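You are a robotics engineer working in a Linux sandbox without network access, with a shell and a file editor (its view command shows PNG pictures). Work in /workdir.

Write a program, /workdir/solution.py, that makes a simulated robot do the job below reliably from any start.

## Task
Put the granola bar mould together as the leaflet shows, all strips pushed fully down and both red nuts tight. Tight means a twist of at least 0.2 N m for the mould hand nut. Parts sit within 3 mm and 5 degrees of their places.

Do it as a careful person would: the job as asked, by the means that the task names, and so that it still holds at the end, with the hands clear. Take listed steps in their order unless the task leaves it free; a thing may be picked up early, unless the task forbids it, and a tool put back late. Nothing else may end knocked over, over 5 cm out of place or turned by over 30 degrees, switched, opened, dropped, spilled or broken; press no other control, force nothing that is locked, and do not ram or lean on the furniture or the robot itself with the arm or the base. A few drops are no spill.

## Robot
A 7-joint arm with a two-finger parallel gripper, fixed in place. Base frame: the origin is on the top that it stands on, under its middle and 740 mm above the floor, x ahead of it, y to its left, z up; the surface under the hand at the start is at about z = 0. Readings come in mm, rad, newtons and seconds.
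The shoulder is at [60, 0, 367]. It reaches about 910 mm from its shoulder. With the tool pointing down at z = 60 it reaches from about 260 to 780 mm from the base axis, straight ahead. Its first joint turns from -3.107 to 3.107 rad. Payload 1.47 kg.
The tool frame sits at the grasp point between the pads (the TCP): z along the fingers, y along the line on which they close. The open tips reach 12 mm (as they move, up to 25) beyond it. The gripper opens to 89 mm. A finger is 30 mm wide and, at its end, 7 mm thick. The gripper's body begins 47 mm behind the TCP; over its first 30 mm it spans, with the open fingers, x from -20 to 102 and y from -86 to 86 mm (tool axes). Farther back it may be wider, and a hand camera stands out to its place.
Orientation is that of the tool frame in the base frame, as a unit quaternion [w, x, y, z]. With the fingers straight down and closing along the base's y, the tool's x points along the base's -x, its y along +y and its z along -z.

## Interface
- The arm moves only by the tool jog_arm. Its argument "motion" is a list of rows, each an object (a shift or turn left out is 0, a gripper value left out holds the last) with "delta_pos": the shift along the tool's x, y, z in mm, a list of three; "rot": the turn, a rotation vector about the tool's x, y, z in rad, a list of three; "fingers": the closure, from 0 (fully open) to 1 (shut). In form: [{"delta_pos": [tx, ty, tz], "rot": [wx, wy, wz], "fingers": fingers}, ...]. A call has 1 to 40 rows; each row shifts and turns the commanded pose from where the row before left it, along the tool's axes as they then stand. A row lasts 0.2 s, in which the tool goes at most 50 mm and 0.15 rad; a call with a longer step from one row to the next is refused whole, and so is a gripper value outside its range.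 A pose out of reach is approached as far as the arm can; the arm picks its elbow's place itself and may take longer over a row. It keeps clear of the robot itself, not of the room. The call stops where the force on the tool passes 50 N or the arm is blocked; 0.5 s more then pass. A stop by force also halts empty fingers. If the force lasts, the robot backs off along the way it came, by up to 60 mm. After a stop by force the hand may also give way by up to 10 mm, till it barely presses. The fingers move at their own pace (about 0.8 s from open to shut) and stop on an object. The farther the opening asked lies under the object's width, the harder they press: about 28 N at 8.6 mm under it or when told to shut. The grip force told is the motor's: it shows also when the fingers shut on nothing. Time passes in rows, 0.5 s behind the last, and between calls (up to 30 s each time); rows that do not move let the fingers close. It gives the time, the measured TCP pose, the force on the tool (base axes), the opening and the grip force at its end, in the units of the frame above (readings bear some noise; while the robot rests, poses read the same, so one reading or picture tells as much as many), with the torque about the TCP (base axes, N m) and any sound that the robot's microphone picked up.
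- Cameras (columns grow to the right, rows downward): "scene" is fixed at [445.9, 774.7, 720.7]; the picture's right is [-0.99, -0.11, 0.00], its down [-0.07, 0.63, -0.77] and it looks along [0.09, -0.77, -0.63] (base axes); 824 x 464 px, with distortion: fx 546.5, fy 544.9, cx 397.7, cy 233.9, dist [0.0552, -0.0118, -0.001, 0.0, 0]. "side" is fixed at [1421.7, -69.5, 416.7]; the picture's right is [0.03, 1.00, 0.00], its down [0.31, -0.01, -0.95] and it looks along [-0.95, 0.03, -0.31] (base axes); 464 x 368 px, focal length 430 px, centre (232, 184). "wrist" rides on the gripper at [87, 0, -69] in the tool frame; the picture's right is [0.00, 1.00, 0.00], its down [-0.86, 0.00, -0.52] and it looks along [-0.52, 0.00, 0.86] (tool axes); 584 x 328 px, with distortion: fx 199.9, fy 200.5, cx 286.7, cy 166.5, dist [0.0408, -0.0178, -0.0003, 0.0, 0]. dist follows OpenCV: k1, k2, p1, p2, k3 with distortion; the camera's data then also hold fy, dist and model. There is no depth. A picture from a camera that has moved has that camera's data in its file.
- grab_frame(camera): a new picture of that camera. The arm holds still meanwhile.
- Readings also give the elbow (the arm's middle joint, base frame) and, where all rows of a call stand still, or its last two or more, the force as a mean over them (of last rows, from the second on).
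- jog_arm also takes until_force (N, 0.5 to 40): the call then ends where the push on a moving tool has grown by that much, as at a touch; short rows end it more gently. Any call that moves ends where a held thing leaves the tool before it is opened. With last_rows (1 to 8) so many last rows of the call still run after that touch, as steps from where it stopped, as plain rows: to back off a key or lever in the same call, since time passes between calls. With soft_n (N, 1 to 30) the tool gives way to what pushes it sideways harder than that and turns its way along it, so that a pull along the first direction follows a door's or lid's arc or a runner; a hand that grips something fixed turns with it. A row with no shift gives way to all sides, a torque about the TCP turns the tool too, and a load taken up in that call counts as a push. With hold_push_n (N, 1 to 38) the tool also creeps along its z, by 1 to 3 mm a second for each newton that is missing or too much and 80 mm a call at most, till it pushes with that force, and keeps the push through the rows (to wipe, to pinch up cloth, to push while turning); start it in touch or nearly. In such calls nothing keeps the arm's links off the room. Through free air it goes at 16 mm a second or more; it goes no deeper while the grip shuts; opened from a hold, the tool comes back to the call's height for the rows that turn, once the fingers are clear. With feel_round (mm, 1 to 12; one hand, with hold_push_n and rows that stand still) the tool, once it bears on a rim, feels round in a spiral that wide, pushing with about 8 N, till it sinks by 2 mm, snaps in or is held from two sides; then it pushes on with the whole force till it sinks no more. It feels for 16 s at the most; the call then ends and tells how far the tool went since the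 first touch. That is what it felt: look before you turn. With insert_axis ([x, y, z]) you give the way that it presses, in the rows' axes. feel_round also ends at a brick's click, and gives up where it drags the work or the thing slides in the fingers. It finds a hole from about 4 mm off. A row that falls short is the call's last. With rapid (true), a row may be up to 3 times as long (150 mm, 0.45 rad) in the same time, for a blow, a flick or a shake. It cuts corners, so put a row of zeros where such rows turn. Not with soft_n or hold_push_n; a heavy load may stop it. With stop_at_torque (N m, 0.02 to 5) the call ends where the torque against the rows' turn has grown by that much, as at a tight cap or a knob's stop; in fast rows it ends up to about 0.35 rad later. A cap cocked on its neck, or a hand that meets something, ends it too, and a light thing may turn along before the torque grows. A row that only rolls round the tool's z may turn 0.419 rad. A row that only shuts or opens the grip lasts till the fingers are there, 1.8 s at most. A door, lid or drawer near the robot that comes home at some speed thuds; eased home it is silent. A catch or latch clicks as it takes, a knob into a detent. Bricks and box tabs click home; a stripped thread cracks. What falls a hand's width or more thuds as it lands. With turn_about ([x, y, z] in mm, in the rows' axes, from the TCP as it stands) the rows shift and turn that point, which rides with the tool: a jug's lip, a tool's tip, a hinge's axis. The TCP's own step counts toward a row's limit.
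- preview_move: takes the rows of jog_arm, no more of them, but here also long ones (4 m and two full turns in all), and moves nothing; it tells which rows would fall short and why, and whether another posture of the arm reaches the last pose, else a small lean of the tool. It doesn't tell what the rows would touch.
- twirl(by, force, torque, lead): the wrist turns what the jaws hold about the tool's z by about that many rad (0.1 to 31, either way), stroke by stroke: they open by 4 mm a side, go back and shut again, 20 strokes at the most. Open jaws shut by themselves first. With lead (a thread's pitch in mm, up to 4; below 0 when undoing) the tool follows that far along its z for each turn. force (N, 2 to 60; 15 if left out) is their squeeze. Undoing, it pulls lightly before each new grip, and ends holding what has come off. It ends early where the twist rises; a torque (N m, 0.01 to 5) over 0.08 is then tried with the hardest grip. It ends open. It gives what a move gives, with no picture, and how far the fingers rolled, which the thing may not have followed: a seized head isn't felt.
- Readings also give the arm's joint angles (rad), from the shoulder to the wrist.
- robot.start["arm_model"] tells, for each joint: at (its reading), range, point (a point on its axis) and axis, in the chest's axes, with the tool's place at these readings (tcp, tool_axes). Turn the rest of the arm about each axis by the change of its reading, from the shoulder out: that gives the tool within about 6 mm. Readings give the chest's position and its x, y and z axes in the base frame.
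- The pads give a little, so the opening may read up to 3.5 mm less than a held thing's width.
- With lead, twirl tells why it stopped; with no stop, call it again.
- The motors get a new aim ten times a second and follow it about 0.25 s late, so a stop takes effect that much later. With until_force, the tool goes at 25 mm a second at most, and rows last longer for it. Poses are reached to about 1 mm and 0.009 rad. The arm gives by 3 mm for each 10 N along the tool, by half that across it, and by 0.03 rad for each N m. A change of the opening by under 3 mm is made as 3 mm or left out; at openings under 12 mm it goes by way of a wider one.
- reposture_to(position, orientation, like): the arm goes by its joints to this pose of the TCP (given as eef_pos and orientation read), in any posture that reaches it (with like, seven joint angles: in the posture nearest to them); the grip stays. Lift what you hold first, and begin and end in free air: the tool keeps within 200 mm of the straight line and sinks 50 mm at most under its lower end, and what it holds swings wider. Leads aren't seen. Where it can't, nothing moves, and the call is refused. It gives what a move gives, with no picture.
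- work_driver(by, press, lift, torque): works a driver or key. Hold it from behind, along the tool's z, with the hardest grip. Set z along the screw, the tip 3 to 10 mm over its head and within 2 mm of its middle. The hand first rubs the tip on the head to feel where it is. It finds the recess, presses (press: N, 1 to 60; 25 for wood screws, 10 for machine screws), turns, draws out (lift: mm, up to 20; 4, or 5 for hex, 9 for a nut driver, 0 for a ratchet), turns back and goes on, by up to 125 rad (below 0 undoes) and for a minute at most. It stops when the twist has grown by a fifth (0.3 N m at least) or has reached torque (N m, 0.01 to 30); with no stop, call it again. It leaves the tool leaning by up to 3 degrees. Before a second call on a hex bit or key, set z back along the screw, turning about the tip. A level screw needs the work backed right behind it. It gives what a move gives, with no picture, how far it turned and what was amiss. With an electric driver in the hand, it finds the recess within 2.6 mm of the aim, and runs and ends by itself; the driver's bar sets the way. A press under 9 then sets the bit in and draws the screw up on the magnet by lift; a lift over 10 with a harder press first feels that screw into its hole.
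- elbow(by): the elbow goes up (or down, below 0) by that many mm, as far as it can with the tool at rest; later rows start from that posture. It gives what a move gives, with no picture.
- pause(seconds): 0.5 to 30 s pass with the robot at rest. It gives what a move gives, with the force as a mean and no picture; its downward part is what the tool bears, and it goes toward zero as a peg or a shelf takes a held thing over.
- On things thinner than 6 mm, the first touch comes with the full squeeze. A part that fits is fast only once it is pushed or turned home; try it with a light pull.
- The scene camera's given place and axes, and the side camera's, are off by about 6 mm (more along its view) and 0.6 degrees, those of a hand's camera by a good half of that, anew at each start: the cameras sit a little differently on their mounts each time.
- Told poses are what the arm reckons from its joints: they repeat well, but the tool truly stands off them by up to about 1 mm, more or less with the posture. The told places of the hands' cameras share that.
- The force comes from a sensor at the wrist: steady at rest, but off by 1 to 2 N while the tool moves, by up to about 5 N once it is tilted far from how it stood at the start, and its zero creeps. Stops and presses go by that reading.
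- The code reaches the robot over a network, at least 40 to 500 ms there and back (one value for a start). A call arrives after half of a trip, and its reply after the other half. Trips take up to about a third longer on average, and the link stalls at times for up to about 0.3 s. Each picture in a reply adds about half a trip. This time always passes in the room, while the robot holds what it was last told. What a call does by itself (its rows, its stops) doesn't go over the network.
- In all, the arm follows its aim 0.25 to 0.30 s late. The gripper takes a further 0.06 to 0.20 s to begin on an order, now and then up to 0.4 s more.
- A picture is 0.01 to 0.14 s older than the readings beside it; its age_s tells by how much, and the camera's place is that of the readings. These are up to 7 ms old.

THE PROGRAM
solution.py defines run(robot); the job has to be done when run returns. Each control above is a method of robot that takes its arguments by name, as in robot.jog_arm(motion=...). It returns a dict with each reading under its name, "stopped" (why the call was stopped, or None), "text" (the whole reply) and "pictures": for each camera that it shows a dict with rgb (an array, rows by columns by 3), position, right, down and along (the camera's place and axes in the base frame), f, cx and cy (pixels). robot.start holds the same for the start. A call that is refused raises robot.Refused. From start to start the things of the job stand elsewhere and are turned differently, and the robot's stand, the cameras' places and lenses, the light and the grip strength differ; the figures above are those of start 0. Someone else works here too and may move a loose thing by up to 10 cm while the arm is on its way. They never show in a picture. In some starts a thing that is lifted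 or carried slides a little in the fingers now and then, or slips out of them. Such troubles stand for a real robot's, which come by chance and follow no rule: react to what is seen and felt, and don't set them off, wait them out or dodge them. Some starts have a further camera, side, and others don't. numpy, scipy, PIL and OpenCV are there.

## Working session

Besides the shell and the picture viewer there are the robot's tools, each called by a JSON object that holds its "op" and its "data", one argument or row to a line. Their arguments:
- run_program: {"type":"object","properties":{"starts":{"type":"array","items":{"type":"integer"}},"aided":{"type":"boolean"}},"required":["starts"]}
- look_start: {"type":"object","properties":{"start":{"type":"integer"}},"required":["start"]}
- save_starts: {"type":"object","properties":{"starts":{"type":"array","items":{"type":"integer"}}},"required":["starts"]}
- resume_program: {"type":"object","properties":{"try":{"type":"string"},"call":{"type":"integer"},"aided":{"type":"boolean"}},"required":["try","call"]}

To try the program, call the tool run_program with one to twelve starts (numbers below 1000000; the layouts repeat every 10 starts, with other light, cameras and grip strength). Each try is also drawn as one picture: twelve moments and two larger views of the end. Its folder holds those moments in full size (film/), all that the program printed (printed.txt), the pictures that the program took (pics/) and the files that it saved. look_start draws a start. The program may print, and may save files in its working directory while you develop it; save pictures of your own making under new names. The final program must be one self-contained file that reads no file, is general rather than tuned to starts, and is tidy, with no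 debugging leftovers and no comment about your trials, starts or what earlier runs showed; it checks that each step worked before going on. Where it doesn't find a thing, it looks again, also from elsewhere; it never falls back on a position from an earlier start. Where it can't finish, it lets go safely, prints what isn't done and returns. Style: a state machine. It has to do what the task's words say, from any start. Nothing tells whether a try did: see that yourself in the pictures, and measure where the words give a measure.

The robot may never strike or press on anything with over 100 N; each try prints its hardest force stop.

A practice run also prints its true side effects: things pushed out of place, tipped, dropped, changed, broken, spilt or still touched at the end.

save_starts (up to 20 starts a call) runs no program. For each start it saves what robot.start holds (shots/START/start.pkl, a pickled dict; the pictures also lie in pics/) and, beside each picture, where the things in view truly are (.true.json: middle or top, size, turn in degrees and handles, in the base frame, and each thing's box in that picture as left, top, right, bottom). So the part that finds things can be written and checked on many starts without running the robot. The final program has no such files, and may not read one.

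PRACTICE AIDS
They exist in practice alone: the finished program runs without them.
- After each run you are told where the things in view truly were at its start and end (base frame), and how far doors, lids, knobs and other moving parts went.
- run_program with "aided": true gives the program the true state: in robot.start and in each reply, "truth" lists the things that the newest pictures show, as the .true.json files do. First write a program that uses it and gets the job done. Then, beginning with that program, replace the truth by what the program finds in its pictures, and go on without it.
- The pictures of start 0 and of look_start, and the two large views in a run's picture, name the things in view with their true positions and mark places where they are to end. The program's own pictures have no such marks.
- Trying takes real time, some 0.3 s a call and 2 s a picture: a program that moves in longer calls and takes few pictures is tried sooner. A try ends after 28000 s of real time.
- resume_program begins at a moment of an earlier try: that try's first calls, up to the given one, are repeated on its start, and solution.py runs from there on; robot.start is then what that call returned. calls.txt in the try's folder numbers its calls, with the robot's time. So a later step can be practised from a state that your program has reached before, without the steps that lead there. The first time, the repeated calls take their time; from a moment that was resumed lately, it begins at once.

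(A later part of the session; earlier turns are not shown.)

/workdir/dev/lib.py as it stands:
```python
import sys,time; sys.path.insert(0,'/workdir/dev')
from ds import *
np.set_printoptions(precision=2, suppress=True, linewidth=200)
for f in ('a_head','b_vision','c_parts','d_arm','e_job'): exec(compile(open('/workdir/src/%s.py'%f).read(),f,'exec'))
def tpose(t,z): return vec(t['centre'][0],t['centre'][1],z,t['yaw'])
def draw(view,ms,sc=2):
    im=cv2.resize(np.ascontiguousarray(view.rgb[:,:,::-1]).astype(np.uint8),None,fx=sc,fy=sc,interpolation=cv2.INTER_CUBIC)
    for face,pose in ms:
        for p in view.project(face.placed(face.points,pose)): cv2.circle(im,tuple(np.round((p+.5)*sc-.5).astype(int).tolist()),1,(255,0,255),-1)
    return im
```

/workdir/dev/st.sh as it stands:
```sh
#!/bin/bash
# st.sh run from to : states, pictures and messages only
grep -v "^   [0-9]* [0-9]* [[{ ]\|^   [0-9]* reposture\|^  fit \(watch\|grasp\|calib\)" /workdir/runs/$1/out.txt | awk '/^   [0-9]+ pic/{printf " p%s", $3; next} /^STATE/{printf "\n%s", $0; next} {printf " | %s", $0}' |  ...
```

```bash
cd /workdir; ls runs | tail -12; dev/st.sh 033_start44 | tail -60
```

```text
030_start22
031_start20
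031_start22
031_start24
032_start40
032_start42
032_start44
032_start46
033_start40
033_start44
033_start46
033_start47
80: GRASP end wall call 680 [ 738.58 -203.21 32.96 136.61] p107
81: CARRY end wall call 687 p108
82: SEAT end wall call 690 
83: CHECK end wall call 697 | end wall is in place
84: SEEK end wall call 703 p109
85: AIM end wall call 708 [ 781.1 -157.6 33.2 136.65] p110
86: GRASP end wall call 711 [ 780.98 -158.39 32.83 136.6 ] p111
87: CARRY end wall call 718 | FORCED DROP end wall [ 759.8 -137.7 122.3] | end wall: slipped out of the fingers in CARRY
88: SEEK end wall call 722 p112
89: AIM end wall call 727 [ 781.11 -157.06 33.15 136.74] p113
90: GRASP end wall call 730 [ 781.03 -157.31 33.18 136.59] p114
91: CARRY end wall call 737 p115
92: SEAT end wall call 740 
93: CHECK end wall call 747 | end wall is in place
94: SEEK divider call 753 p116
95: AIM divider call 758 [ 674.88 -270.45 33.29 136.75] p117
96: GRASP divider call 761 [ 675.11 -271.36 32.9 136.68] p118
97: CARRY divider call 768 | FORCED DROP divider [ 656.7 -254.6 150.3] | divider: slipped out of the fingers in CARRY
98: SEEK divider call 772 p119
99: AIM divider call 776 [ 695.47 -247.97 33.34 136.79] p120
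100: GRASP divider call 779 [ 695.88 -248.96 32.98 136.64] p121
101: CARRY divider call 786 p122
102: SEAT divider call 789 
103: CHECK divider call 797 | divider is in place
104: SEEK divider call 803 p123
105: AIM divider call 808 [ 760.06 -180.41 33.13 136.68] p124
106: GRASP divider call 811 [ 759.71 -181.31 32.86 136.63] p125
107: CARRY divider call 818 p126
108: SEAT divider call 821 
109: CHECK divider call 828 | divider is in place
110: SEEK divider call 834 p127
111: AIM divider call 839 [ 719.9 -223.06 33.14 136.62] p128
112: GRASP divider call 842 [ 719.54 -223.55 32.98 136.63] p129 | GRASP: the fingers did not shut on the divider
113: INSPECT divider call 858 [ 719.54 -223.55 32.98 136.63] p130 p131 p132 p133 | box [ 725.41 -218.58 22.3 ] [-45.31 5.45 -73.62 1.92] [0.21, 0.12, 0.18, 0.16]
114: RETRIEVE divider call 874 
115: LAY_FLAT divider call 882 
116: INSPECT divider call 889 [556.51 -4.62 13.5 -44.95] p134 p135 p136 p137 p138 | box [561.81 -0.92 4.82] [-49.14 -0.29 -7.77 0.33] [0.18, 0.19, 0.18, 0.15]
117: RETRIEVE divider call 901 
118: ERECT divider call 909 p139 | dips [(174.8884765625), (9.159765625000013)]
119: STAND_CLEAR divider call 920 | STAND_CLEAR: the arm fell short of its aim (stopped in row 3: the force on the tool passed its limit at 74 N (the readings are from after the stop); the commanded pose is now the 
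120: SEEK divider call 923 p140
121: INSPECT divider call 928 [548.66 -29.82 13.5 135. ] p141 p142 p143 p144 p145 | box [548.35 -30.37 5.48] [-44.62 -0.66 -13.04 0.83] [0.17, 0.18, 0.16, 0.09]
122: RETRIEVE divider call 945 | RETRIEVE: the arm fell short of its aim (out of reach)
123: INSPECT divider call 963 [548.35 -30.37 20.48 -44.62] | INSPECT: the arm fell short of its aim (out of reach)
124: SEEK divider call 964 p146
125: INSPECT divider call 968 [400.15 -26.25 13.5 51.68] p147 p148 p149 p150 p151 p152 p153 p154 p155 p156 | INSPECT: the divider is no longer where it was seen
126: SEEK divider call 989 p157
127: INSPECT divider call 992 [550.38 -21.21 13.5 140.31] p158 p159 p160 p161 p162 | box [552.96 -22.89 7.48] [-39.51 0.48 -12.03 0.53] [0.16, 0.16, 0.16, 0.13]
128: RETRIEVE divider call 1009 | RETRIEVE: the fingers find no room beside the divider
129: INSPECT divider call 1035 [552.96 -22.89 22.48 -39.51] p163 p164 p165 p166 p167 p168 | INSPECT: the slab is not clearly in view
130: SEEK divider call 1052 p169
131: INSPECT divider call 1055 [481.19 6.55 13.5 36.61] p170 p171 p172 p173 p174 | box [467.31 23.32 9.82] [43.87 0.55 83.99 3.05] [0.13, 0.2, 0.1, 0.09] | INSPECT: the pictures of the divider do not agree
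132: SEEK divider call 1066 p175
133: INSPECT divider call 1070 [464.08 34.06 13.5 36.87] p176 p177 p178 p179 p180 p181 | box [473.08 30.99 50.48] [ 39.53 -39.9 76.02 1.92] [0.23, 0.13, 0.11, 0.19]
134: RETRIEVE divider call 1089 
135: LAY_FLAT divider call 1097 
136: INSPECT divider call 1104 [537.07 20.89 13.5 -39.06] p182 p183 p184 p185 p186 p187 p188 p189 p190 | box [541.54 46.04 15.44] [-80.9 7.36 10.8 2.01] [0.09, 0.09, 0.09] | INSPECT: the pictures of the divider do n
137: SEEK divider call 1128 p191
138: INSPECT divider call 1132 [538.03 30.57 13.5 106.19] p192 p193 p194 p195 p196 p197 p198 p199 p200 | INSPECT: the divider is no longer where it was seen
139: FINISH divider call 1151 | not done: divider, divider, pressing plate, clamp bar, nut, nut
```

```bash
cd /workdir; grep -n "STATE ERECT" runs/033_start4*/out.txt; awk '/STATE ERECT/{c=1} c&&c<40{print; c++}' runs/033_start44/out.txt | cut -c1-190 | head -130
```

```text
runs/033_start40/out.txt:269:STATE ERECT end wall call 212 
runs/033_start40/out.txt:321:STATE ERECT end wall call 253 
runs/033_start40/out.txt:464:STATE ERECT end wall call 377 
runs/033_start44/out.txt:172:STATE ERECT long rail call 141 
runs/033_start44/out.txt:388:STATE ERECT long rail call 323 
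runs/033_start44/out.txt:445:STATE ERECT long rail call 371 
runs/033_start44/out.txt:499:STATE ERECT long rail call 416 
runs/033_start44/out.txt:599:STATE ERECT long rail call 502 
runs/033_start44/out.txt:688:STATE ERECT long rail call 577 
runs/033_start44/out.txt:744:STATE ERECT long rail call 624 
runs/033_start44/out.txt:1103:STATE ERECT divider call 909 
runs/033_start46/out.txt:205:STATE ERECT long rail call 165 
runs/033_start47/out.txt:224:STATE ERECT long rail call 180 
runs/033_start47/out.txt:280:STATE ERECT long rail call 227 
runs/033_start47/out.txt:375:STATE ERECT long rail call 309 
STATE ERECT long rail call 141 
   142 pic 30
  dips [np.float64(1.8104492187500014), np.float64(115.35458984375002)]
   143 2  [551.8, -1.9, 99.3] F [0.5, 0.2, -0.4] Tz 0.01 w 36.0 t 258.4 J [ 19  28 -19 123  17  31  31]  
   144 28  [548.9, 12.6, 98.6] F [1.0, -0.6, -0.5] Tz -0.12 w 36.0 t 265.6 J [   3   50   11   85  -28   84 -109]  
   145 6  [530.8, -6.6, 54.7] F [1.2, -0.5, -0.5] Tz -0.13 w 36.0 t 268.3 J [   1   51   10   91  -30   76 -107]  
   146 16 {'until_force': 3} [531.9, -6.0, 38.0] F [1.1, 0.2, 0.3] Tz -0.07 w 36.0 t 271.9 J [   2   54   10   90  -31   75 -107] stopped in row 14: the force on the tool changed by as much 
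   147 1  [530.7, -6.0, 38.9] F [1.1, -0.2, -0.1] Tz -0.07 w 36.0 t 272.8 J [   2   54   10   90  -31   75 -107]  
   148 1  [530.8, -6.3, 39.1] F [1.2, -0.6, 0.1] Tz -0.14 w 42.5 t 273.9 J [   1   54   10   90  -30   75 -107]  
   149 6  [525.3, -11.9, 39.1] F [1.2, -0.3, 0.1] Tz -0.1 w 42.5 t 275.8 J [   1   53   10   92  -31   74 -107]  
   150 1  [525.4, -11.7, 39.0] F [1.1, -0.1, 0.0] Tz -0.1 w 33.1 t 277.0 J [   1   53   10   92  -31   74 -107]  
   151 5  [522.9, -15.0, 35.8] F [1.1, -0.5, 0.1] Tz -0.1 w 33.1 t 278.7 J [   1   53   10   92  -31   74 -107]  
   152 5  [545.5, 8.1, 74.0] F [0.9, -0.7, 0.1] Tz -0.12 w 33.1 t 280.5 J [   3   52   11   86  -29   81 -108]  
STATE STAND_CLEAR long rail call 152 
   153 1  [545.6, 8.1, 74.0] F [0.9, -0.8, 0.3] Tz -0.12 w 21.1 t 281.6 J [   3   52   11   86  -29   81 -108]  
   154 7  [518.2, -18.9, 89.5] F [0.0, 0.1, 0.0] Tz 0.01 w 21.1 t 283.8 J [ -24   26   20  130  -20   27 -123]  
   155 3  [518.4, -19.2, 68.5] F [0.1, 0.5, -0.1] Tz 0.0 w 21.1 t 285.1 J [ -23   29   18  129  -22   25 -121]  
   156 25 {'until_force': 5} [518.5, -18.7, 47.1] F [-0.1, 0.3, 0.7] Tz 0.01 w 21.1 t 290.7 J [ -21   33   16  128  -24   22 -120] stopped in row 25: the force on the tool changed by as much
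   157 1  [518.3, -18.7, 48.4] F [-0.1, 0.3, 0.2] Tz 0.01 w 21.1 t 291.6 J [ -21   33   16  128  -24   22 -120]  
   158 1  [518.2, -18.3, 49.2] F [0.0, 0.4, 0.1] Tz 0.01 w 4.8 t 292.9 J [ -21   32   17  128  -24   23 -120]  
   159 10  [544.9, 7.6, 50.0] F [-0.2, 0.3, -0.1] Tz 0.02 w 4.8 t 295.7 J [ -18   35   17  123  -23   26 -117]  
   160 5 {'until_force': 3} [545.1, 7.4, 49.2] F [0.1, -0.1, 0.6] Tz 0.01 w 4.8 t 297.1 J [ -18   36   17  122  -24   26 -117] stopped in row 4: the force on the tool changed by as much as w
   161 1  [544.0, 7.2, 49.2] F [0.0, 0.1, 0.1] Tz 0.01 w 18.7 t 298.4 J [ -18   35   17  123  -24   25 -117]  
   162 4  [544.2, 7.3, 68.8] F [-0.2, 0.3, -0.3] Tz 0.01 w 18.7 t 299.9 J [ -19   32   19  123  -22   28 -118]  
   163 4  [543.8, 7.0, 180.1] F [0.2, 0.2, -0.1] Tz 0.0 w 18.7 t 301.6 J [ -25   17   27  124  -12   42 -126]  
   164 1  [543.8, 7.0, 179.9] F [0.0, 0.4, -0.1] Tz -0.01 w 88.8 t 303.4 J [ -25   17   27  124  -12   42 -126]  
STATE AIM long rail call 164 [544.     7.2   35.5  135.06]
   165 25  [547.0, 2.7, 179.5] F [0.2, 0.5, -0.3] Tz 0.0 w 88.8 t 309.1 J [ -1  15   1 124   0  40  45]  
   166 pic 31
AIM: the long rail is no longer where it was seen
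STATE INSPECT long rail call 166 [544.     7.2   35.5  135.06]
   167 1  [547.0, 2.7, 179.5] F [0.1, 0.5, -0.3] Tz 0.01 w 88.8 t 310.3 J [ -1  15   1 124   0  40  45]  
   168 14  [454.5, -82.8, 190.1] F [0.4, 0.4, -0.1] Tz 0.01 w 88.8 t 313.8 J [-15   1   3 142   0  38 -57]  
   169 pic 32
  fit watch_slab [463.19 -74.62  21.5  134.84] [0.89 0.06 0.87 0.74] 
   170 16  [514.3, 37.8, 180.7] F [-0.1, 0.4, -0.4] Tz 0.01 w 88.8 t 318.1 J [  3   7   5 139 -39  27  86]  
   171 3  [513.2, 37.2, 159.6] F [-0.3, 0.5, 0.0] Tz 0.01 w 88.8 t 319.4 J [  3  10   4 139 -43  24  91]  
   172 pic 33
   173 1  [513.8, 37.7, 180.2] F [-0.1, 0.2, 0.2] Tz 0.02 w 88.8 t 320.6 J [  3   7   5 140 -39  27  86]  
STATE ERECT long rail call 323 
   324 pic 56
  dips [np.float64(0.7925781249999773), np.float64(134.17812500000002)]
   325 2  [545.6, 8.9, 98.7] F [0.4, -0.1, -0.4] Tz 0.0 w 36.0 t 599.1 J [ 11  26  -9 125   8  29  40]  
   326 28  [550.1, 11.8, 99.2] F [0.9, -0.6, -0.5] Tz -0.12 w 36.0 t 605.4 J [  -3   51   19   84  -34   86 -106]  
   327 6  [531.3, -6.2, 54.3] F [1.3, -1.0, -0.6] Tz -0.16 w 36.0 t 607.3 J [  -5   53   18   90  -36   79 -104]  
   328 16 {'until_force': 3} [531.8, -6.2, 35.1] F [1.5, -0.4, 0.0] Tz -0.1 w 36.0 t 611.1 J [  -4   56   18   89  -37   78 -103] stopped in row 15: the force on the tool changed by as much 
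   329 1  [531.5, -6.2, 36.3] F [1.0, -1.0, -0.1] Tz -0.16 w 36.0 t 612.0 J [  -5   56   18   89  -37   78 -103]  
   330 1  [531.5, -6.1, 36.2] F [1.2, -1.0, -0.1] Tz -0.15 w 42.0 t 613.3 J [  -4   56   18   89  -37   78 -103]  
   331 6  [526.0, -11.5, 39.3] F [1.2, -0.8, -0.5] Tz -0.15 w 42.0 t 615.2 J [  -5   54   18   91  -37   77 -103]  
   332 1  [526.3, -11.3, 39.3] F [1.5, -0.7, -0.4] Tz -0.14 w 35.5 t 616.8 J [  -5   54   18   91  -37   77 -103]  
   333 5  [526.2, -11.3, 39.2] F [4.7, 3.0, 4.2] Tz -0.2 w 35.5 t 618.5 J [  -5   54   18   91  -37   77 -103]  
   334 6  [545.4, 8.0, 74.5] F [1.3, -1.0, -0.3] Tz -0.17 w 35.5 t 620.4 J [  -3   53   19   85  -35   83 -105]  
STATE STAND_CLEAR long rail call 334 
   335 1  [545.5, 7.8, 74.4] F [1.3, -1.0, -0.4] Tz -0.16 w 35.5 t 621.9 J [  -3   53   19   85  -35   83 -105]  
   336 7  [518.1, -19.6, 89.9] F [0.0, -0.1, -0.2] Tz 0.0 w 35.5 t 624.0 J [ -34   28   29  130  -28   28 -117]  
   337 3  [518.2, -19.9, 68.6] F [0.3, 0.0, -0.1] Tz 0.01 w 35.5 t 625.3 J [ -31   31   26  129  -31   26 -115]  
   338 26 {'until_force': 5} [518.3, -19.4, 46.9] F [-0.1, -0.2, 0.5] Tz 0.01 w 35.5 t 631.1 J [ -29   34   23  128  -34   24 -113] stopped in row 25: the force on the tool changed by as muc
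   339 1  [518.5, -19.6, 48.4] F [0.0, -0.2, -0.2] Tz 0.0 w 35.5 t 632.1 J [ -29   34   24  128  -34   24 -113]  
   340 1  [518.5, -19.5, 48.3] F [0.1, -0.4, -0.3] Tz 0.01 w 35.5 t 633.0 J [ -29   34   24  128  -34   24 -113]  
   341 1  [518.5, -19.5, 48.3] F [0.0, -0.3, -0.3] Tz 0.0 w 35.5 t 633.9 J [ -29   34   24  128  -34   24 -113]  
STAND_CLEAR: the long rail has not come upright
STATE SEEK long rail call 341 
   342 5  [517.7, -19.3, 180.0] F [0.2, -0.2, -0.1] Tz 0.0 w 35.5 t 635.6 J [ -42   14   39  130  -14   40 -127]  
   343 1  [518.0, -19.2, 179.7] F [0.2, -0.2, 0.0] Tz 0.0 w 88.8 t 637.1 J [ -41   14   39  130  -14   40 -127]  thud
   344 4  [517.9, -19.6, 279.4] F [0.1, -0.1, -0.2] Tz 0.0 w 88.8 t 638.7 J [ -44    1   42  124   -1   55 -136]  
   345 22  [494.8, 8.1, 339.4] F [-0.2, 0.4, -0.2] Tz -0.02 w 88.8 t 643.8 J [-50 -30  47 140  34  45 -26]  
   346 reposture_to  [495.3, 8.3, 339.4] F [-0.4, 0.4, 0.1] Tz -0.02 w 88.8 t 645.1 J [-29 -23  29 142  18  40 -13]  
   347 pic 57
STATE INSPECT long rail call 347 [547.64   7.44  13.5  135.  ]
   348 1  [495.6, 8.2, 339.6] F [-0.3, 0.3, 0.1] Tz -0.01 w 88.8 t 646.8 J [-29 -23  29 141  18  40 -14]  
   349 10  [455.2, -82.9, 190.1] F [0.0, 0.3, -0.1] Tz 0.0 w 88.8 t 649.5 J [-30   1  18 142   0  38 -57]  
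   350 pic 58
  fit watch_slab [463.53 -74.47  21.53 135.03] [0.95 0.1  0.87 0.71] 
   351 16  [519.3, 37.3, 180.5] F [0.0, 0.0, -0.1] Tz 0.0 w 88.8 t 653.6 J [ -9   8  17 138 -41  28  88]  
   352 3  [517.8, 36.9, 174.5] F [0.2, 0.0, -0.2] Tz 0.0 w 88.8 t 655.0 J [ -9   9  17 138 -43  28  89]  
   353 pic 59
   354 1  [517.8, 37.1, 180.1] F [0.1, 0.1, -0.3] Tz -0.02 w 88.8 t 656.2 J [ -9   8  17 138 -41  28  88]  
   355 4  [553.4, 72.9, 179.9] F [0.1, 0.1, -0.5] Tz 0.0 w 88.8 t 657.7 J [ -5  14  18 129 -41  33  91]  
STATE ERECT long rail call 371 
   372 pic 63
  dips [np.float64(-0.07968750000000568), np.float64(101.01464843750001)]
   373 2  [538.4, 15.5, 99.7] F [0.4, -0.1, -0.6] Tz 0.0 w 36.0 t 683.6 J [ -8  25   9 127  -8  29  53]  
   374 28  [550.1, 11.5, 100.5] F [1.1, -1.0, -0.6] Tz -0.15 w 36.0 t 689.9 J [ -15   57   37   83  -46   93 -100]  
   375 6  [531.0, -7.4, 54.4] F [1.1, -0.7, -0.3] Tz -0.13 w 36.0 t 691.8 J [-17  58  35  89 -48  86 -98]  
   376 16 {'until_force': 3} [531.7, -6.3, 35.3] F [1.5, -0.5, 0.0] Tz -0.24 w 36.0 t 695.8 J [-16  61  34  87 -49  85 -97] stopped in row 16: the force on the tool changed by as much as was
   377 1  [531.0, -7.3, 36.6] F [1.7, -0.8, -0.1] Tz -0.22 w 36.0 t 696.7 J [-17  60  34  88 -49  85 -97]  
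   378 1  [531.0, -7.2, 36.4] F [1.2, -0.8, -0.3] Tz -0.15 w 42.5 t 697.8 J [-16  60  34  88 -49  85 -97]  
   379 6  [526.4, -11.9, 39.4] F [1.3, -0.4, -0.3] Tz -0.13 w 42.5 t 699.7 J [-17  59  34  90 -49  84 -97]  
   380 1  [526.5, -11.7, 39.3] F [1.3, -0.4, 0.0] Tz -0.15 w 35.3 t 700.8 J [-17  59  34  90 -49  84 -97]  
   381 5  [526.4, -11.9, 39.6] F [4.2, 2.9, 4.0] Tz -0.17 w 34.8 t 702.5 J [-18  59  34  90 -49  84 -97]  
   382 6  [545.8, 7.4, 74.8] F [1.1, -1.1, -0.7] Tz -0.17 w 34.8 t 704.5 J [-14  58  35  84 -47  89 -99]  
STATE STAND_CLEAR long rail call 382 
   383 1  [545.8, 7.0, 74.5] F [1.1, -1.0, -0.6] Tz -0.16 w 34.8 t 705.9 J [-14  58  35  85 -47  89 -99]  
   384 7  [518.3, -20.1, 90.0] F [0.2, 0.0, -0.7] Tz -0.01 w 34.8 t 708.0 J [ -53   37   49  127  -49   37 -103]  
   385 3  [518.2, -19.9, 68.9] F [0.3, 0.1, -0.3] Tz 0.0 w 34.8 t 709.4 J [ -50   39   45  127  -52   35 -101]  
   386 26 {'until_force': 5} [518.0, -19.7, 46.6] F [0.0, 0.2, 0.2] Tz 0.0 w 34.8 t 715.2 J [-47  42  42 125 -56  33 -99] stopped in row 25: the force on the tool changed by as much as was a
   387 1  [518.1, -20.1, 48.2] F [0.0, 0.0, -0.3] Tz 0.0 w 34.8 t 716.1 J [-48  42  42 125 -55  33 -99]  
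   388 1  [518.0, -20.0, 48.2] F [0.0, 0.1, -0.4] Tz 0.01 w 34.8 t 717.0 J [-48  42  42 125 -55  33 -99]  
   389 1  [518.0, -20.0, 48.3] F [-0.1, 0.1, -0.3] Tz 0.0 w 34.8 t 717.9 J [-48  42  42 125 -55  33 -99]  
STAND_CLEAR: the long rail has not come upright
STATE SEEK long rail call 389 
   390 5  [518.2, -19.6, 179.9] F [0.2, -0.1, -0.5] Tz -0.01 w 34.8 t 719.6 J [ -65   25   64  129  -33   45 -114]  
   391 1  [518.3, -19.6, 180.0] F [0.0, 0.0, -0.3] Tz 0.0 w 88.8 t 721.4 J [ -65   25   64  128  -33   45 -114]  thud
   392 4  [518.2, -20.3, 280.2] F [0.2, -0.1, -0.6] Tz -0.02 w 88.8 t 722.9 J [ -87   15   88  123  -18   57 -124]  
   393 22  [496.6, 6.4, 340.0] F [-0.3, 0.4, -0.3] Tz -0.01 w 88.8 t 728.0 J [-144   24  147  141  -21   41   16]  
   394 pic 64
STATE INSPECT long rail call 394 [561.54  45.02  13.5  140.19]
   395 1  [496.6, 6.4, 339.9] F [-0.3, 0.4, -0.3] Tz -0.02 w 88.8 t 729.7 J [-144   24  147  141  -21   41   16]  
   396 11  [454.9, -82.9, 190.0] F [0.0, 0.0, -0.2] Tz 0.0 w 88.8 t 732.6 J [-126   -1  114  142    3   38  -59]  
   397 pic 65
  fit watch_slab [463.52 -74.6   21.51 135.01] [0.95 0.1  0.87 0.74] 
   398 16  [529.9, 73.0, 190.0] F [0.0, 0.1, -0.7] Tz -0.01 w 88.8 t 736.8 J [-95 -25 110 137  16  24  45]  
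   399 3  [529.1, 72.3, 279.7] F [0.0, 0.1, -0.5] Tz -0.02 w 88.8 t 738.1 J [-69 -22  81 133  10  38  46]  
   400 reposture_to  [529.5, 72.7, 280.0] F [0.1, 0.1, -0.2] Tz 0.0 w 88.8 t 740.3 J [ -2  -3  16 133 -24  41  71]  
   401 5  [528.3, 72.4, 189.8] F [0.1, -0.2, -0.2] Tz 0.01 w 88.8 t 742.0 J [ -2   8  14 136 -38  29  84]  
   402 pic 66
   403 4  [561.0, 111.2, 189.6] F [-0.1, 0.2, -0.4] Tz 0.0 w 88.8 t 743.9 J [  2  15  15 126 -39  34  88]  
STATE ERECT long rail call 416 
   417 pic 70
  dips [np.float64(0.48847656249998295), np.float64(109.09609375)]
   418 2  [569.6, 38.2, 99.6] F [-0.1, 0.0, -0.7] Tz -0.02 w 36.0 t 765.9 J [ -3  30   7 119  -6  32  49]  
   419 27  [549.9, 11.1, 100.7] F [1.2, -1.0, -0.5] Tz -0.18 w 36.0 t 772.1 J [ -12   55   33   84  -43   91 -101]  
   420 6  [531.2, -7.7, 54.7] F [1.1, -1.0, -0.6] Tz -0.16 w 36.0 t 774.0 J [-15  57  32  89 -47  85 -99]  
   421 16 {'until_force': 3} [531.8, -6.4, 35.6] F [1.3, 0.4, 0.3] Tz -0.03 w 36.0 t 778.1 J [-14  60  32  88 -47  84 -98] stopped in row 16: the force on the tool changed by as much as was 
   422 1  [531.2, -7.9, 36.8] F [1.6, -0.5, -0.2] Tz -0.04 w 36.0 t 779.0 J [-15  59  32  88 -47  84 -98]  
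   423 1  [531.0, -6.8, 36.7] F [1.0, -0.6, -0.7] Tz -0.14 w 42.5 t 780.2 J [-15  59  32  88 -47  84 -98]  
   424 6  [526.0, -13.1, 38.8] F [1.6, -0.9, -0.5] Tz -0.18 w 42.5 t 782.1 J [-16  58  32  90 -47  83 -98]  
   425 1  [526.1, -12.9, 38.7] F [1.4, -0.7, -0.2] Tz -0.13 w 34.8 t 783.6 J [-16  58  32  90 -47  83 -98]  
   426 5  [526.1, -12.5, 38.2] F [4.8, 1.7, 3.8] Tz -0.19 w 34.8 t 785.3 J [-16  58  32  90 -47  83 -98]  
   427 6  [545.6, 7.4, 73.5] F [0.9, -0.9, -0.7] Tz -0.14 w 34.8 t 787.2 J [ -13   57   32   84  -45   89 -100]  
```

```bash
cd /workdir; sed -n 1095,1122p runs/033_start44/out.txt | cut -c1-200; echo; sed -n 262,345p runs/033_start40/out.txt | cut -c1-170
```

```text
   902 1  [466.1, -35.0, 239.7] F [0.4, -0.5, -0.1] Tz 0.02 w 42.0 t 1620.8 J [ 14 -12 -16 149 -33  32  71]  
   903 3  [570.5, -9.9, 240.0] F [0.3, -0.6, 0.3] Tz 0.01 w 42.0 t 1622.1 J [ 15  14 -17 115   5  52  44]  
   904 7  [569.8, -10.2, 62.3] F [0.4, -0.7, 0.0] Tz 0.01 w 42.0 t 1624.3 J [ 13  36 -13 118  16  28  37]  
   905 27 {'until_force': 4} [569.7, -9.7, 24.0] F [-0.1, -0.9, 1.2] Tz 0.02 w 42.0 t 1630.6 J [ 11  41 -11 116  17  24  36] stopped in row 27: the force on the tool changed by as much as was asked; t
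   906 1  [570.1, -10.7, 25.0] F [0.3, -0.6, 0.1] Tz 0.0 w 42.0 t 1631.5 J [ 11  41 -11 116  17  24  36]  
   907 1  [570.3, -10.4, 25.1] F [0.5, -0.5, 0.0] Tz 0.01 w 30.0 t 1633.3 J [ 11  41 -11 116  17  24  36]  
   908 5  [570.1, -10.4, 32.0] F [0.2, -0.8, -0.3] Tz 0.0 w 30.0 t 1635.0 J [ 11  40 -11 117  17  25  36]  
   909 2  [569.8, -10.0, 47.1] F [0.1, -0.7, -0.2] Tz 0.0 w 30.0 t 1636.3 J [ 12  38 -12 117  16  27  37]  
STATE ERECT divider call 909 
   910 pic 139
  dips [np.float64(174.8884765625), np.float64(9.159765625000013)]
   911 2  [568.6, -10.1, 99.0] F [0.3, -1.0, -0.5] Tz -0.01 w 30.0 t 1637.7 J [ 14  30 -15 119  14  32  39]  
   912 29  [563.4, 1.5, 97.9] F [1.4, -1.8, -0.1] Tz -0.22 w 30.0 t 1644.2 J [  -1   53   15   81  -32   86 -109]  
   913 6  [544.0, -17.4, 53.1] F [1.3, -1.4, 0.1] Tz -0.19 w 30.0 t 1646.1 J [  -2   54   14   87  -34   79 -107]  
   914 16 {'until_force': 3} [545.4, -16.5, 33.6] F [1.6, -1.1, 0.2] Tz -0.24 w 30.0 t 1650.1 J [  -2   57   14   85  -34   78 -107] stopped in row 16: the force on the tool changed by as much as was 
   915 1  [544.2, -17.5, 35.0] F [1.6, -0.8, -0.2] Tz -0.23 w 30.0 t 1651.1 J [  -2   56   14   86  -34   77 -107]  
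   916 1  [544.2, -17.5, 34.8] F [1.3, -1.4, -0.5] Tz -0.18 w 36.0 t 1652.2 J [  -2   56   14   86  -34   77 -107]  
   917 6  [538.7, -22.4, 37.0] F [1.5, -1.5, 0.0] Tz -0.21 w 36.0 t 1654.1 J [  -3   55   14   88  -35   77 -106]  
   918 1  [538.7, -22.3, 36.9] F [1.5, -1.6, -0.1] Tz -0.22 w 27.1 t 1655.2 J [  -3   55   14   88  -35   77 -106]  
   919 5  [536.2, -25.3, 33.5] F [1.3, -1.8, 0.1] Tz -0.22 w 27.1 t 1657.0 J [  -3   55   13   89  -35   76 -106]  
   920 5  [558.1, -2.4, 72.4] F [1.5, -1.4, -0.1] Tz -0.22 w 27.1 t 1658.7 J [  -1   54   14   82  -33   83 -108]  
STATE STAND_CLEAR divider call 920 
   921 1  [558.0, -2.5, 72.3] F [1.5, -1.5, -0.3] Tz -0.21 w 21.1 t 1659.8 J [  -1   54   14   82  -33   83 -108]  
   922 7  [530.2, -31.1, 89.6] F [0.7, -0.5, 0.1] Tz 0.01 w 21.1 t 1661.9 J [ -30   28   25  127  -25   29 -121]  
   923 3  [530.2, -31.5, 68.9] F [0.6, -0.8, 1.4] Tz 0.01 w 21.1 t 1663.0 J [ -29   32   23  127  -27   26 -119] stopped in row 3: the force on the tool passed its limit at 74 N (the readi 
STAND_CLEAR: the arm fell short of its aim (stopped in row 3: the force on the tool passed its limit at 74 N (the readings are from after the stop); the commanded pose is now the measured one)
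STATE SEEK divider call 923 
   924 4  [529.8, -32.1, 180.1] F [0.6, -0.7, 0.0] Tz 0.0 w 21.1 t 1664.7 J [ -37   16   33  127  -13   41 -129]  

   206 3  [513.9, 32.2, 240.3] F [-0.5, -0.4, -0.1] Tz 0.01 w 42.3 t 365.5 J [ 21   4 -17 128   1  49  49]  
   207 7  [513.2, 32.8, 63.4] F [-0.2, -0.2, 0.5] Tz 0.02 w 42.3 t 367.7 J [ 16  28 -11 131  14  22  41]  
   208 28 {'until_force': 4} [513.4, 32.6, 23.4] F [-0.5, -0.7, 0.4] Tz 0.01 w 42.3 t 374.2 J [ 14  35  -8 129  16  17  39] stopped in row 28: the force on the tool chang
   209 1  [513.4, 32.8, 24.4] F [-0.2, -0.2, -0.4] Tz 0.0 w 42.3 t 375.1 J [ 14  35  -8 129  16  17  39]  
   210 1  [513.3, 32.6, 25.1] F [-0.6, -0.3, 0.0] Tz 0.0 w 29.9 t 376.4 J [ 14  35  -8 129  16  17  39]  
   211 5  [513.4, 32.7, 31.9] F [-0.7, -0.4, -0.2] Tz 0.0 w 29.9 t 378.1 J [ 14  34  -8 129  15  18  39]  
   212 2  [513.2, 33.0, 46.7] F [-0.5, 0.1, -0.2] Tz 0.0 w 29.9 t 379.2 J [ 15  31 -10 130  14  20  40]  
STATE ERECT end wall call 212 
   213 pic 38
  dips [np.float64(8.559179687500013), np.float64(77.7166015625)]
   214 2  [513.0, 32.9, 99.5] F [-0.1, -0.5, -0.6] Tz 0.0 w 29.9 t 380.4 J [ 18  23 -13 132  11  27  43]  
   215 6  [515.1, 49.5, 98.4] F [-0.1, -0.1, 0.6] Tz 0.0 w 29.9 t 382.3 J [ 32  47 -19  94  -6  76  61]  
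   216 6  [496.0, 30.8, 52.3] F [-0.4, 0.0, 0.6] Tz 0.03 w 29.9 t 384.2 J [ 31  49 -19 100  -6  68  62]  
   217 16 {'until_force': 3} [497.0, 31.3, 34.9] F [0.5, 0.8, 0.9] Tz -0.08 w 29.9 t 387.9 J [ 30  52 -19  98  -6  67  62] stopped in row 15: the force on the tool change
   218 1  [496.5, 30.9, 35.8] F [0.0, 0.1, 0.1] Tz 0.01 w 29.9 t 388.8 J [ 30  51 -19  98  -6  67  62]  
   219 1  [496.4, 30.8, 35.6] F [-0.3, 0.2, 0.4] Tz 0.03 w 36.1 t 390.4 J [ 30  51 -19  99  -6  67  62]  
   220 6  [491.2, 25.3, 36.0] F [-0.2, 0.2, 0.6] Tz 0.03 w 36.1 t 392.4 J [ 30  50 -19 100  -6  66  62]  
   221 1  [491.4, 25.5, 35.9] F [0.0, 0.1, 0.7] Tz 0.03 w 30.4 t 393.6 J [ 30  50 -19 100  -6  66  62]  
   222 4  [491.6, 26.1, 34.4] F [1.6, 2.0, 3.0] Tz 0.06 w 30.4 t 395.1 J [ 30  51 -19 100  -6  65  62]  
   223 6  [512.5, 47.6, 71.2] F [-0.6, -0.4, 0.4] Tz 0.02 w 30.4 t 397.0 J [ 31  49 -19  94  -6  73  62]  
STATE STAND_CLEAR end wall call 223 
   224 1  [512.4, 47.3, 71.1] F [-0.5, -0.1, 0.2] Tz 0.03 w 30.4 t 397.9 J [ 31  49 -19  94  -6  73  62]  
   225 7  [482.6, 17.7, 88.4] F [-0.2, -0.4, -0.4] Tz 0.01 w 30.4 t 400.0 J [ 15  20 -11 138  10  22  40]  
   226 3  [486.5, 18.4, 68.1] F [-2.1, 0.5, 14.7] Tz -0.04 w 30.4 t 401.3 J [ 15  24 -10 137  12  19  39]  
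STAND_CLEAR: the arm fell short of its aim (out of reach)
STATE SEEK end wall call 226 
   227 4  [482.2, 16.1, 173.6] F [0.2, -0.4, -0.3] Tz 0.01 w 30.4 t 402.8 J [ 18   6 -15 138   3  36  45]  
SEEK: the arm fell short of its aim (out of reach)
STATE SEEK end wall call 227 
   228 1  [482.4, 16.3, 179.4] F [-0.1, -0.1, -0.2] Tz 0.0 w 30.4 t 403.7 J [ 18   6 -15 138   2  37  45]  
   229 1  [482.3, 16.2, 180.0] F [-0.4, -0.1, 0.0] Tz 0.01 w 88.8 t 405.4 J [ 18   5 -15 138   2  37  45]  thud
   230 4  [482.5, 16.0, 280.4] F [0.2, -0.2, -0.3] Tz 0.01 w 88.8 t 406.9 J [ 17  -6 -15 131  -2  54  49]  
   231 11  [455.0, 37.7, 339.6] F [-0.8, -0.2, 0.1] Tz 0.0 w 88.8 t 409.8 J [ 23 -30 -17 149 -14  41  11]  
   232 pic 39
STATE INSPECT end wall call 232 [512.41  51.74  12.9  142.59]
   233 1  [455.1, 37.6, 339.5] F [-0.7, -0.2, -0.1] Tz 0.0 w 88.8 t 411.3 J [ 23 -30 -17 149 -14  41  11]  
   234 10  [454.8, -82.8, 190.5] F [-0.2, -0.2, -0.2] Tz 0.0 w 88.8 t 414.0 J [ 35   1 -47 141   1  38 -58]  
   235 pic 40
  fit watch_slab [462.79 -74.14  20.79 135.13] [0.98 0.1  0.87 0.71] 
   236 15  [478.7, 78.7, 179.4] F [-0.9, -0.2, 0.2] Tz 0.04 w 88.8 t 417.9 J [ 42   2 -28 146 -38  24  85]  
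   237 3  [479.1, 77.3, 175.3] F [-0.3, -0.2, 0.4] Tz 0.03 w 88.8 t 419.2 J [ 42   3 -28 146 -39  23  86]  
   238 pic 41
   239 4  [508.8, 117.8, 179.7] F [-0.5, -0.3, 0.2] Tz 0.03 w 88.8 t 421.0 J [ 43   9 -25 138 -31  26  84]  
   240 3  [509.3, 117.4, 175.0] F [-0.7, 0.0, 0.3] Tz 0.03 w 88.8 t 422.2 J [ 43  10 -25 138 -31  25  84]  
   241 pic 42
   242 5  [448.4, 38.5, 180.0] F [-0.5, 0.0, 0.5] Tz 0.02 w 88.8 t 424.2 J [ 38  -5 -30 153 -45  23  85]  
   243 3  [448.3, 38.6, 175.6] F [-0.6, 0.1, 0.4] Tz 0.02 w 88.8 t 425.5 J [ 37  -4 -30 153 -47  22  87]  
   244 pic 43
   245 4  [427.4, 9.9, 224.5] F [-0.4, 0.0, 0.2] Tz 0.01 w 88.8 t 427.2 J [ 39 -21 -35 157 -48  35  81]  
   246 pic 44
  box [512.41  52.1    5.62] [-37.99   1.88 -19.84   0.53] [0.08, 0.09, 0.07, 0.06]
STATE RETRIEVE end wall call 246 
   247 1  [427.5, 9.9, 224.4] F [-0.5, -0.2, 0.1] Tz 0.02 w 43.2 t 429.2 J [ 39 -21 -35 157 -48  35  81]  
   248 3  [503.6, 59.6, 225.0] F [-0.3, -0.5, -0.2] Tz -0.01 w 43.2 t 430.4 J [ 53   6 -46 130   6  46  41]  
   249 6  [502.9, 59.7, 69.4] F [-0.2, -0.2, 0.6] Tz 0.0 w 43.2 t 432.3 J [ 39  30 -28 131  33  26  22]  
   250 30 {'until_force': 4} [503.8, 59.7, 24.3] F [-0.5, -0.5, 0.2] Tz 0.0 w 43.2 t 439.1 J [ 35  37 -22 128  40  21  17]  
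   251 1  [503.8, 59.5, 24.6] F [-0.8, -0.3, 1.9] Tz 0.01 w 29.9 t 440.3 J [ 35  37 -22 128  40  21  17]  
   252 5  [502.9, 59.8, 31.1] F [-0.3, 0.0, 0.0] Tz 0.0 w 29.9 t 442.0 J [ 35  36 -23 129  39  22  17]  
   253 2  [503.1, 59.7, 46.0] F [-0.5, -0.5, -0.3] Tz 0.0 w 29.9 t 443.1 J [ 37  34 -25 130  37  23  19]  
STATE ERECT end wall call 253 
   254 pic 45
  dips [np.float64(39.52539062499998), np.float64(2.196289062499993)]
   255 2  [502.7, 59.6, 98.1] F [-0.3, -0.1, 0.2] Tz 0.0 w 29.9 t 444.4 J [ 43  26 -33 132  29  29  25]  
   256 27  [516.0, 49.7, 97.3] F [-0.4, -0.3, 1.3] Tz 0.02 w 29.9 t 450.5 J [  20   45   -6   94  -15   77 -112]  
   257 6  [497.6, 31.0, 51.8] F [-0.3, 0.0, 0.3] Tz 0.03 w 29.9 t 452.4 J [  19   47   -6   99  -17   70 -111]  
   258 16 {'until_force': 3} [498.2, 31.5, 33.6] F [-0.1, 0.4, 1.1] Tz -0.01 w 29.9 t 456.2 J [  19   50   -6   97  -17   69 -110] stopped in row 16: the force on the too
   259 1  [496.7, 30.7, 35.0] F [0.3, 0.3, 0.9] Tz -0.05 w 29.9 t 457.1 J [  19   50   -6   98  -17   69 -110]  
   260 1  [496.7, 30.7, 34.9] F [-0.1, 0.1, 0.6] Tz 0.01 w 36.1 t 458.2 J [  19   50   -6   98  -17   69 -110]  
   261 7  [490.4, 24.8, 36.1] F [-0.3, 0.1, 0.3] Tz 0.04 w 36.1 t 460.3 J [  18   49   -6  100  -17   67 -110]  
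   262 1  [490.5, 25.1, 36.0] F [-0.3, 0.3, 0.4] Tz 0.04 w 30.4 t 462.1 J [  18   49   -6  100  -17   67 -110]  
   263 4  [491.3, 25.5, 34.2] F [2.1, 1.9, 3.1] Tz -0.1 w 30.4 t 463.6 J [  18   49   -6  100  -17   67 -110]  
   264 5  [512.6, 47.6, 72.0] F [-0.4, 0.0, 0.4] Tz 0.03 w 30.4 t 465.3 J [  19   48   -5   94  -16   75 -111]  
STATE STAND_CLEAR end wall call 264 
   265 1  [512.6, 47.4, 72.0] F [-0.3, -0.1, 0.2] Tz 0.01 w 30.4 t 466.2 J [  19   48   -5   94  -16   75 -111]  
   266 7  [483.0, 16.3, 88.5] F [-0.4, 0.3, -0.6] Tz 0.0 w 30.4 t 468.3 J [  -2   20    4  139   -3   21 -131]  
   267 3  [481.8, 17.4, 67.6] F [-0.4, -0.4, -0.1] Tz 0.0 w 30.4 t 469.4 J [  -2   23    3  138   -4   19 -130] stopped in row 3: the force on the tool passed its limit a
   268 25 {'until_force': 5} [482.8, 17.5, 54.7] F [0.8, 0.7, 0.8] Tz 0.0 w 30.4 t 473.4 J [  -1   26    3  137   -4   17 -130] stopped in row 17: the force on the tool c
   269 1  [482.3, 17.5, 55.5] F [1.6, 1.8, -0.8] Tz -0.01 w 30.4 t 474.3 J [  -2   26    3  138   -4   17 -130]  
   270 1  [482.1, 17.2, 56.0] F [1.1, 1.6, -0.6] Tz -0.02 w 30.4 t 475.8 J [  -2   26    4  138   -4   17 -130]  
   271 1  [482.0, 17.3, 56.2] F [0.2, 0.1, 0.4] Tz 0.0 w 30.4 t 477.2 J [  -2   26    3  138   -4   17 -130]  
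STAND_CLEAR: the end wall has not come upright
STATE SEEK end wall call 271 
   272 5  [481.4, 16.8, 180.4] F [-0.3, -0.2, -0.1] Tz 0.0 w 23.2 t 479.0 J [  -5    5    7  138    0   37 -133] stopped in row 5: the held thing left the tool; the comma
   273 1  [481.5, 16.7, 180.1] F [-0.4, -0.3, -0.1] Tz -0.01 w 88.8 t 480.5 J [  -5    5    7  138    0   37 -133]  
```

```bash
cd /workdir/dev; cat sh.py; python3 sh.py 033_start44 139,140,141,142,143,144 1.4 2
```

```text
from lib import *
import glob
r=glob.glob('/workdir/runs/'+sys.argv[1]+'*')[0]; L=load(r); idx=[int(x) for x in sys.argv[2].split(',')]
sc=float(sys.argv[3]) if len(sys.argv)>3 else 1.3; cols=int(sys.argv[4]) if len(sys.argv)>4 else 2
mont([bgr(L[i]) for i in idx],'/workdir/v/a.png',cols,sc,['%d %s'%(i,L[i]['tag']) for i in idx])
```

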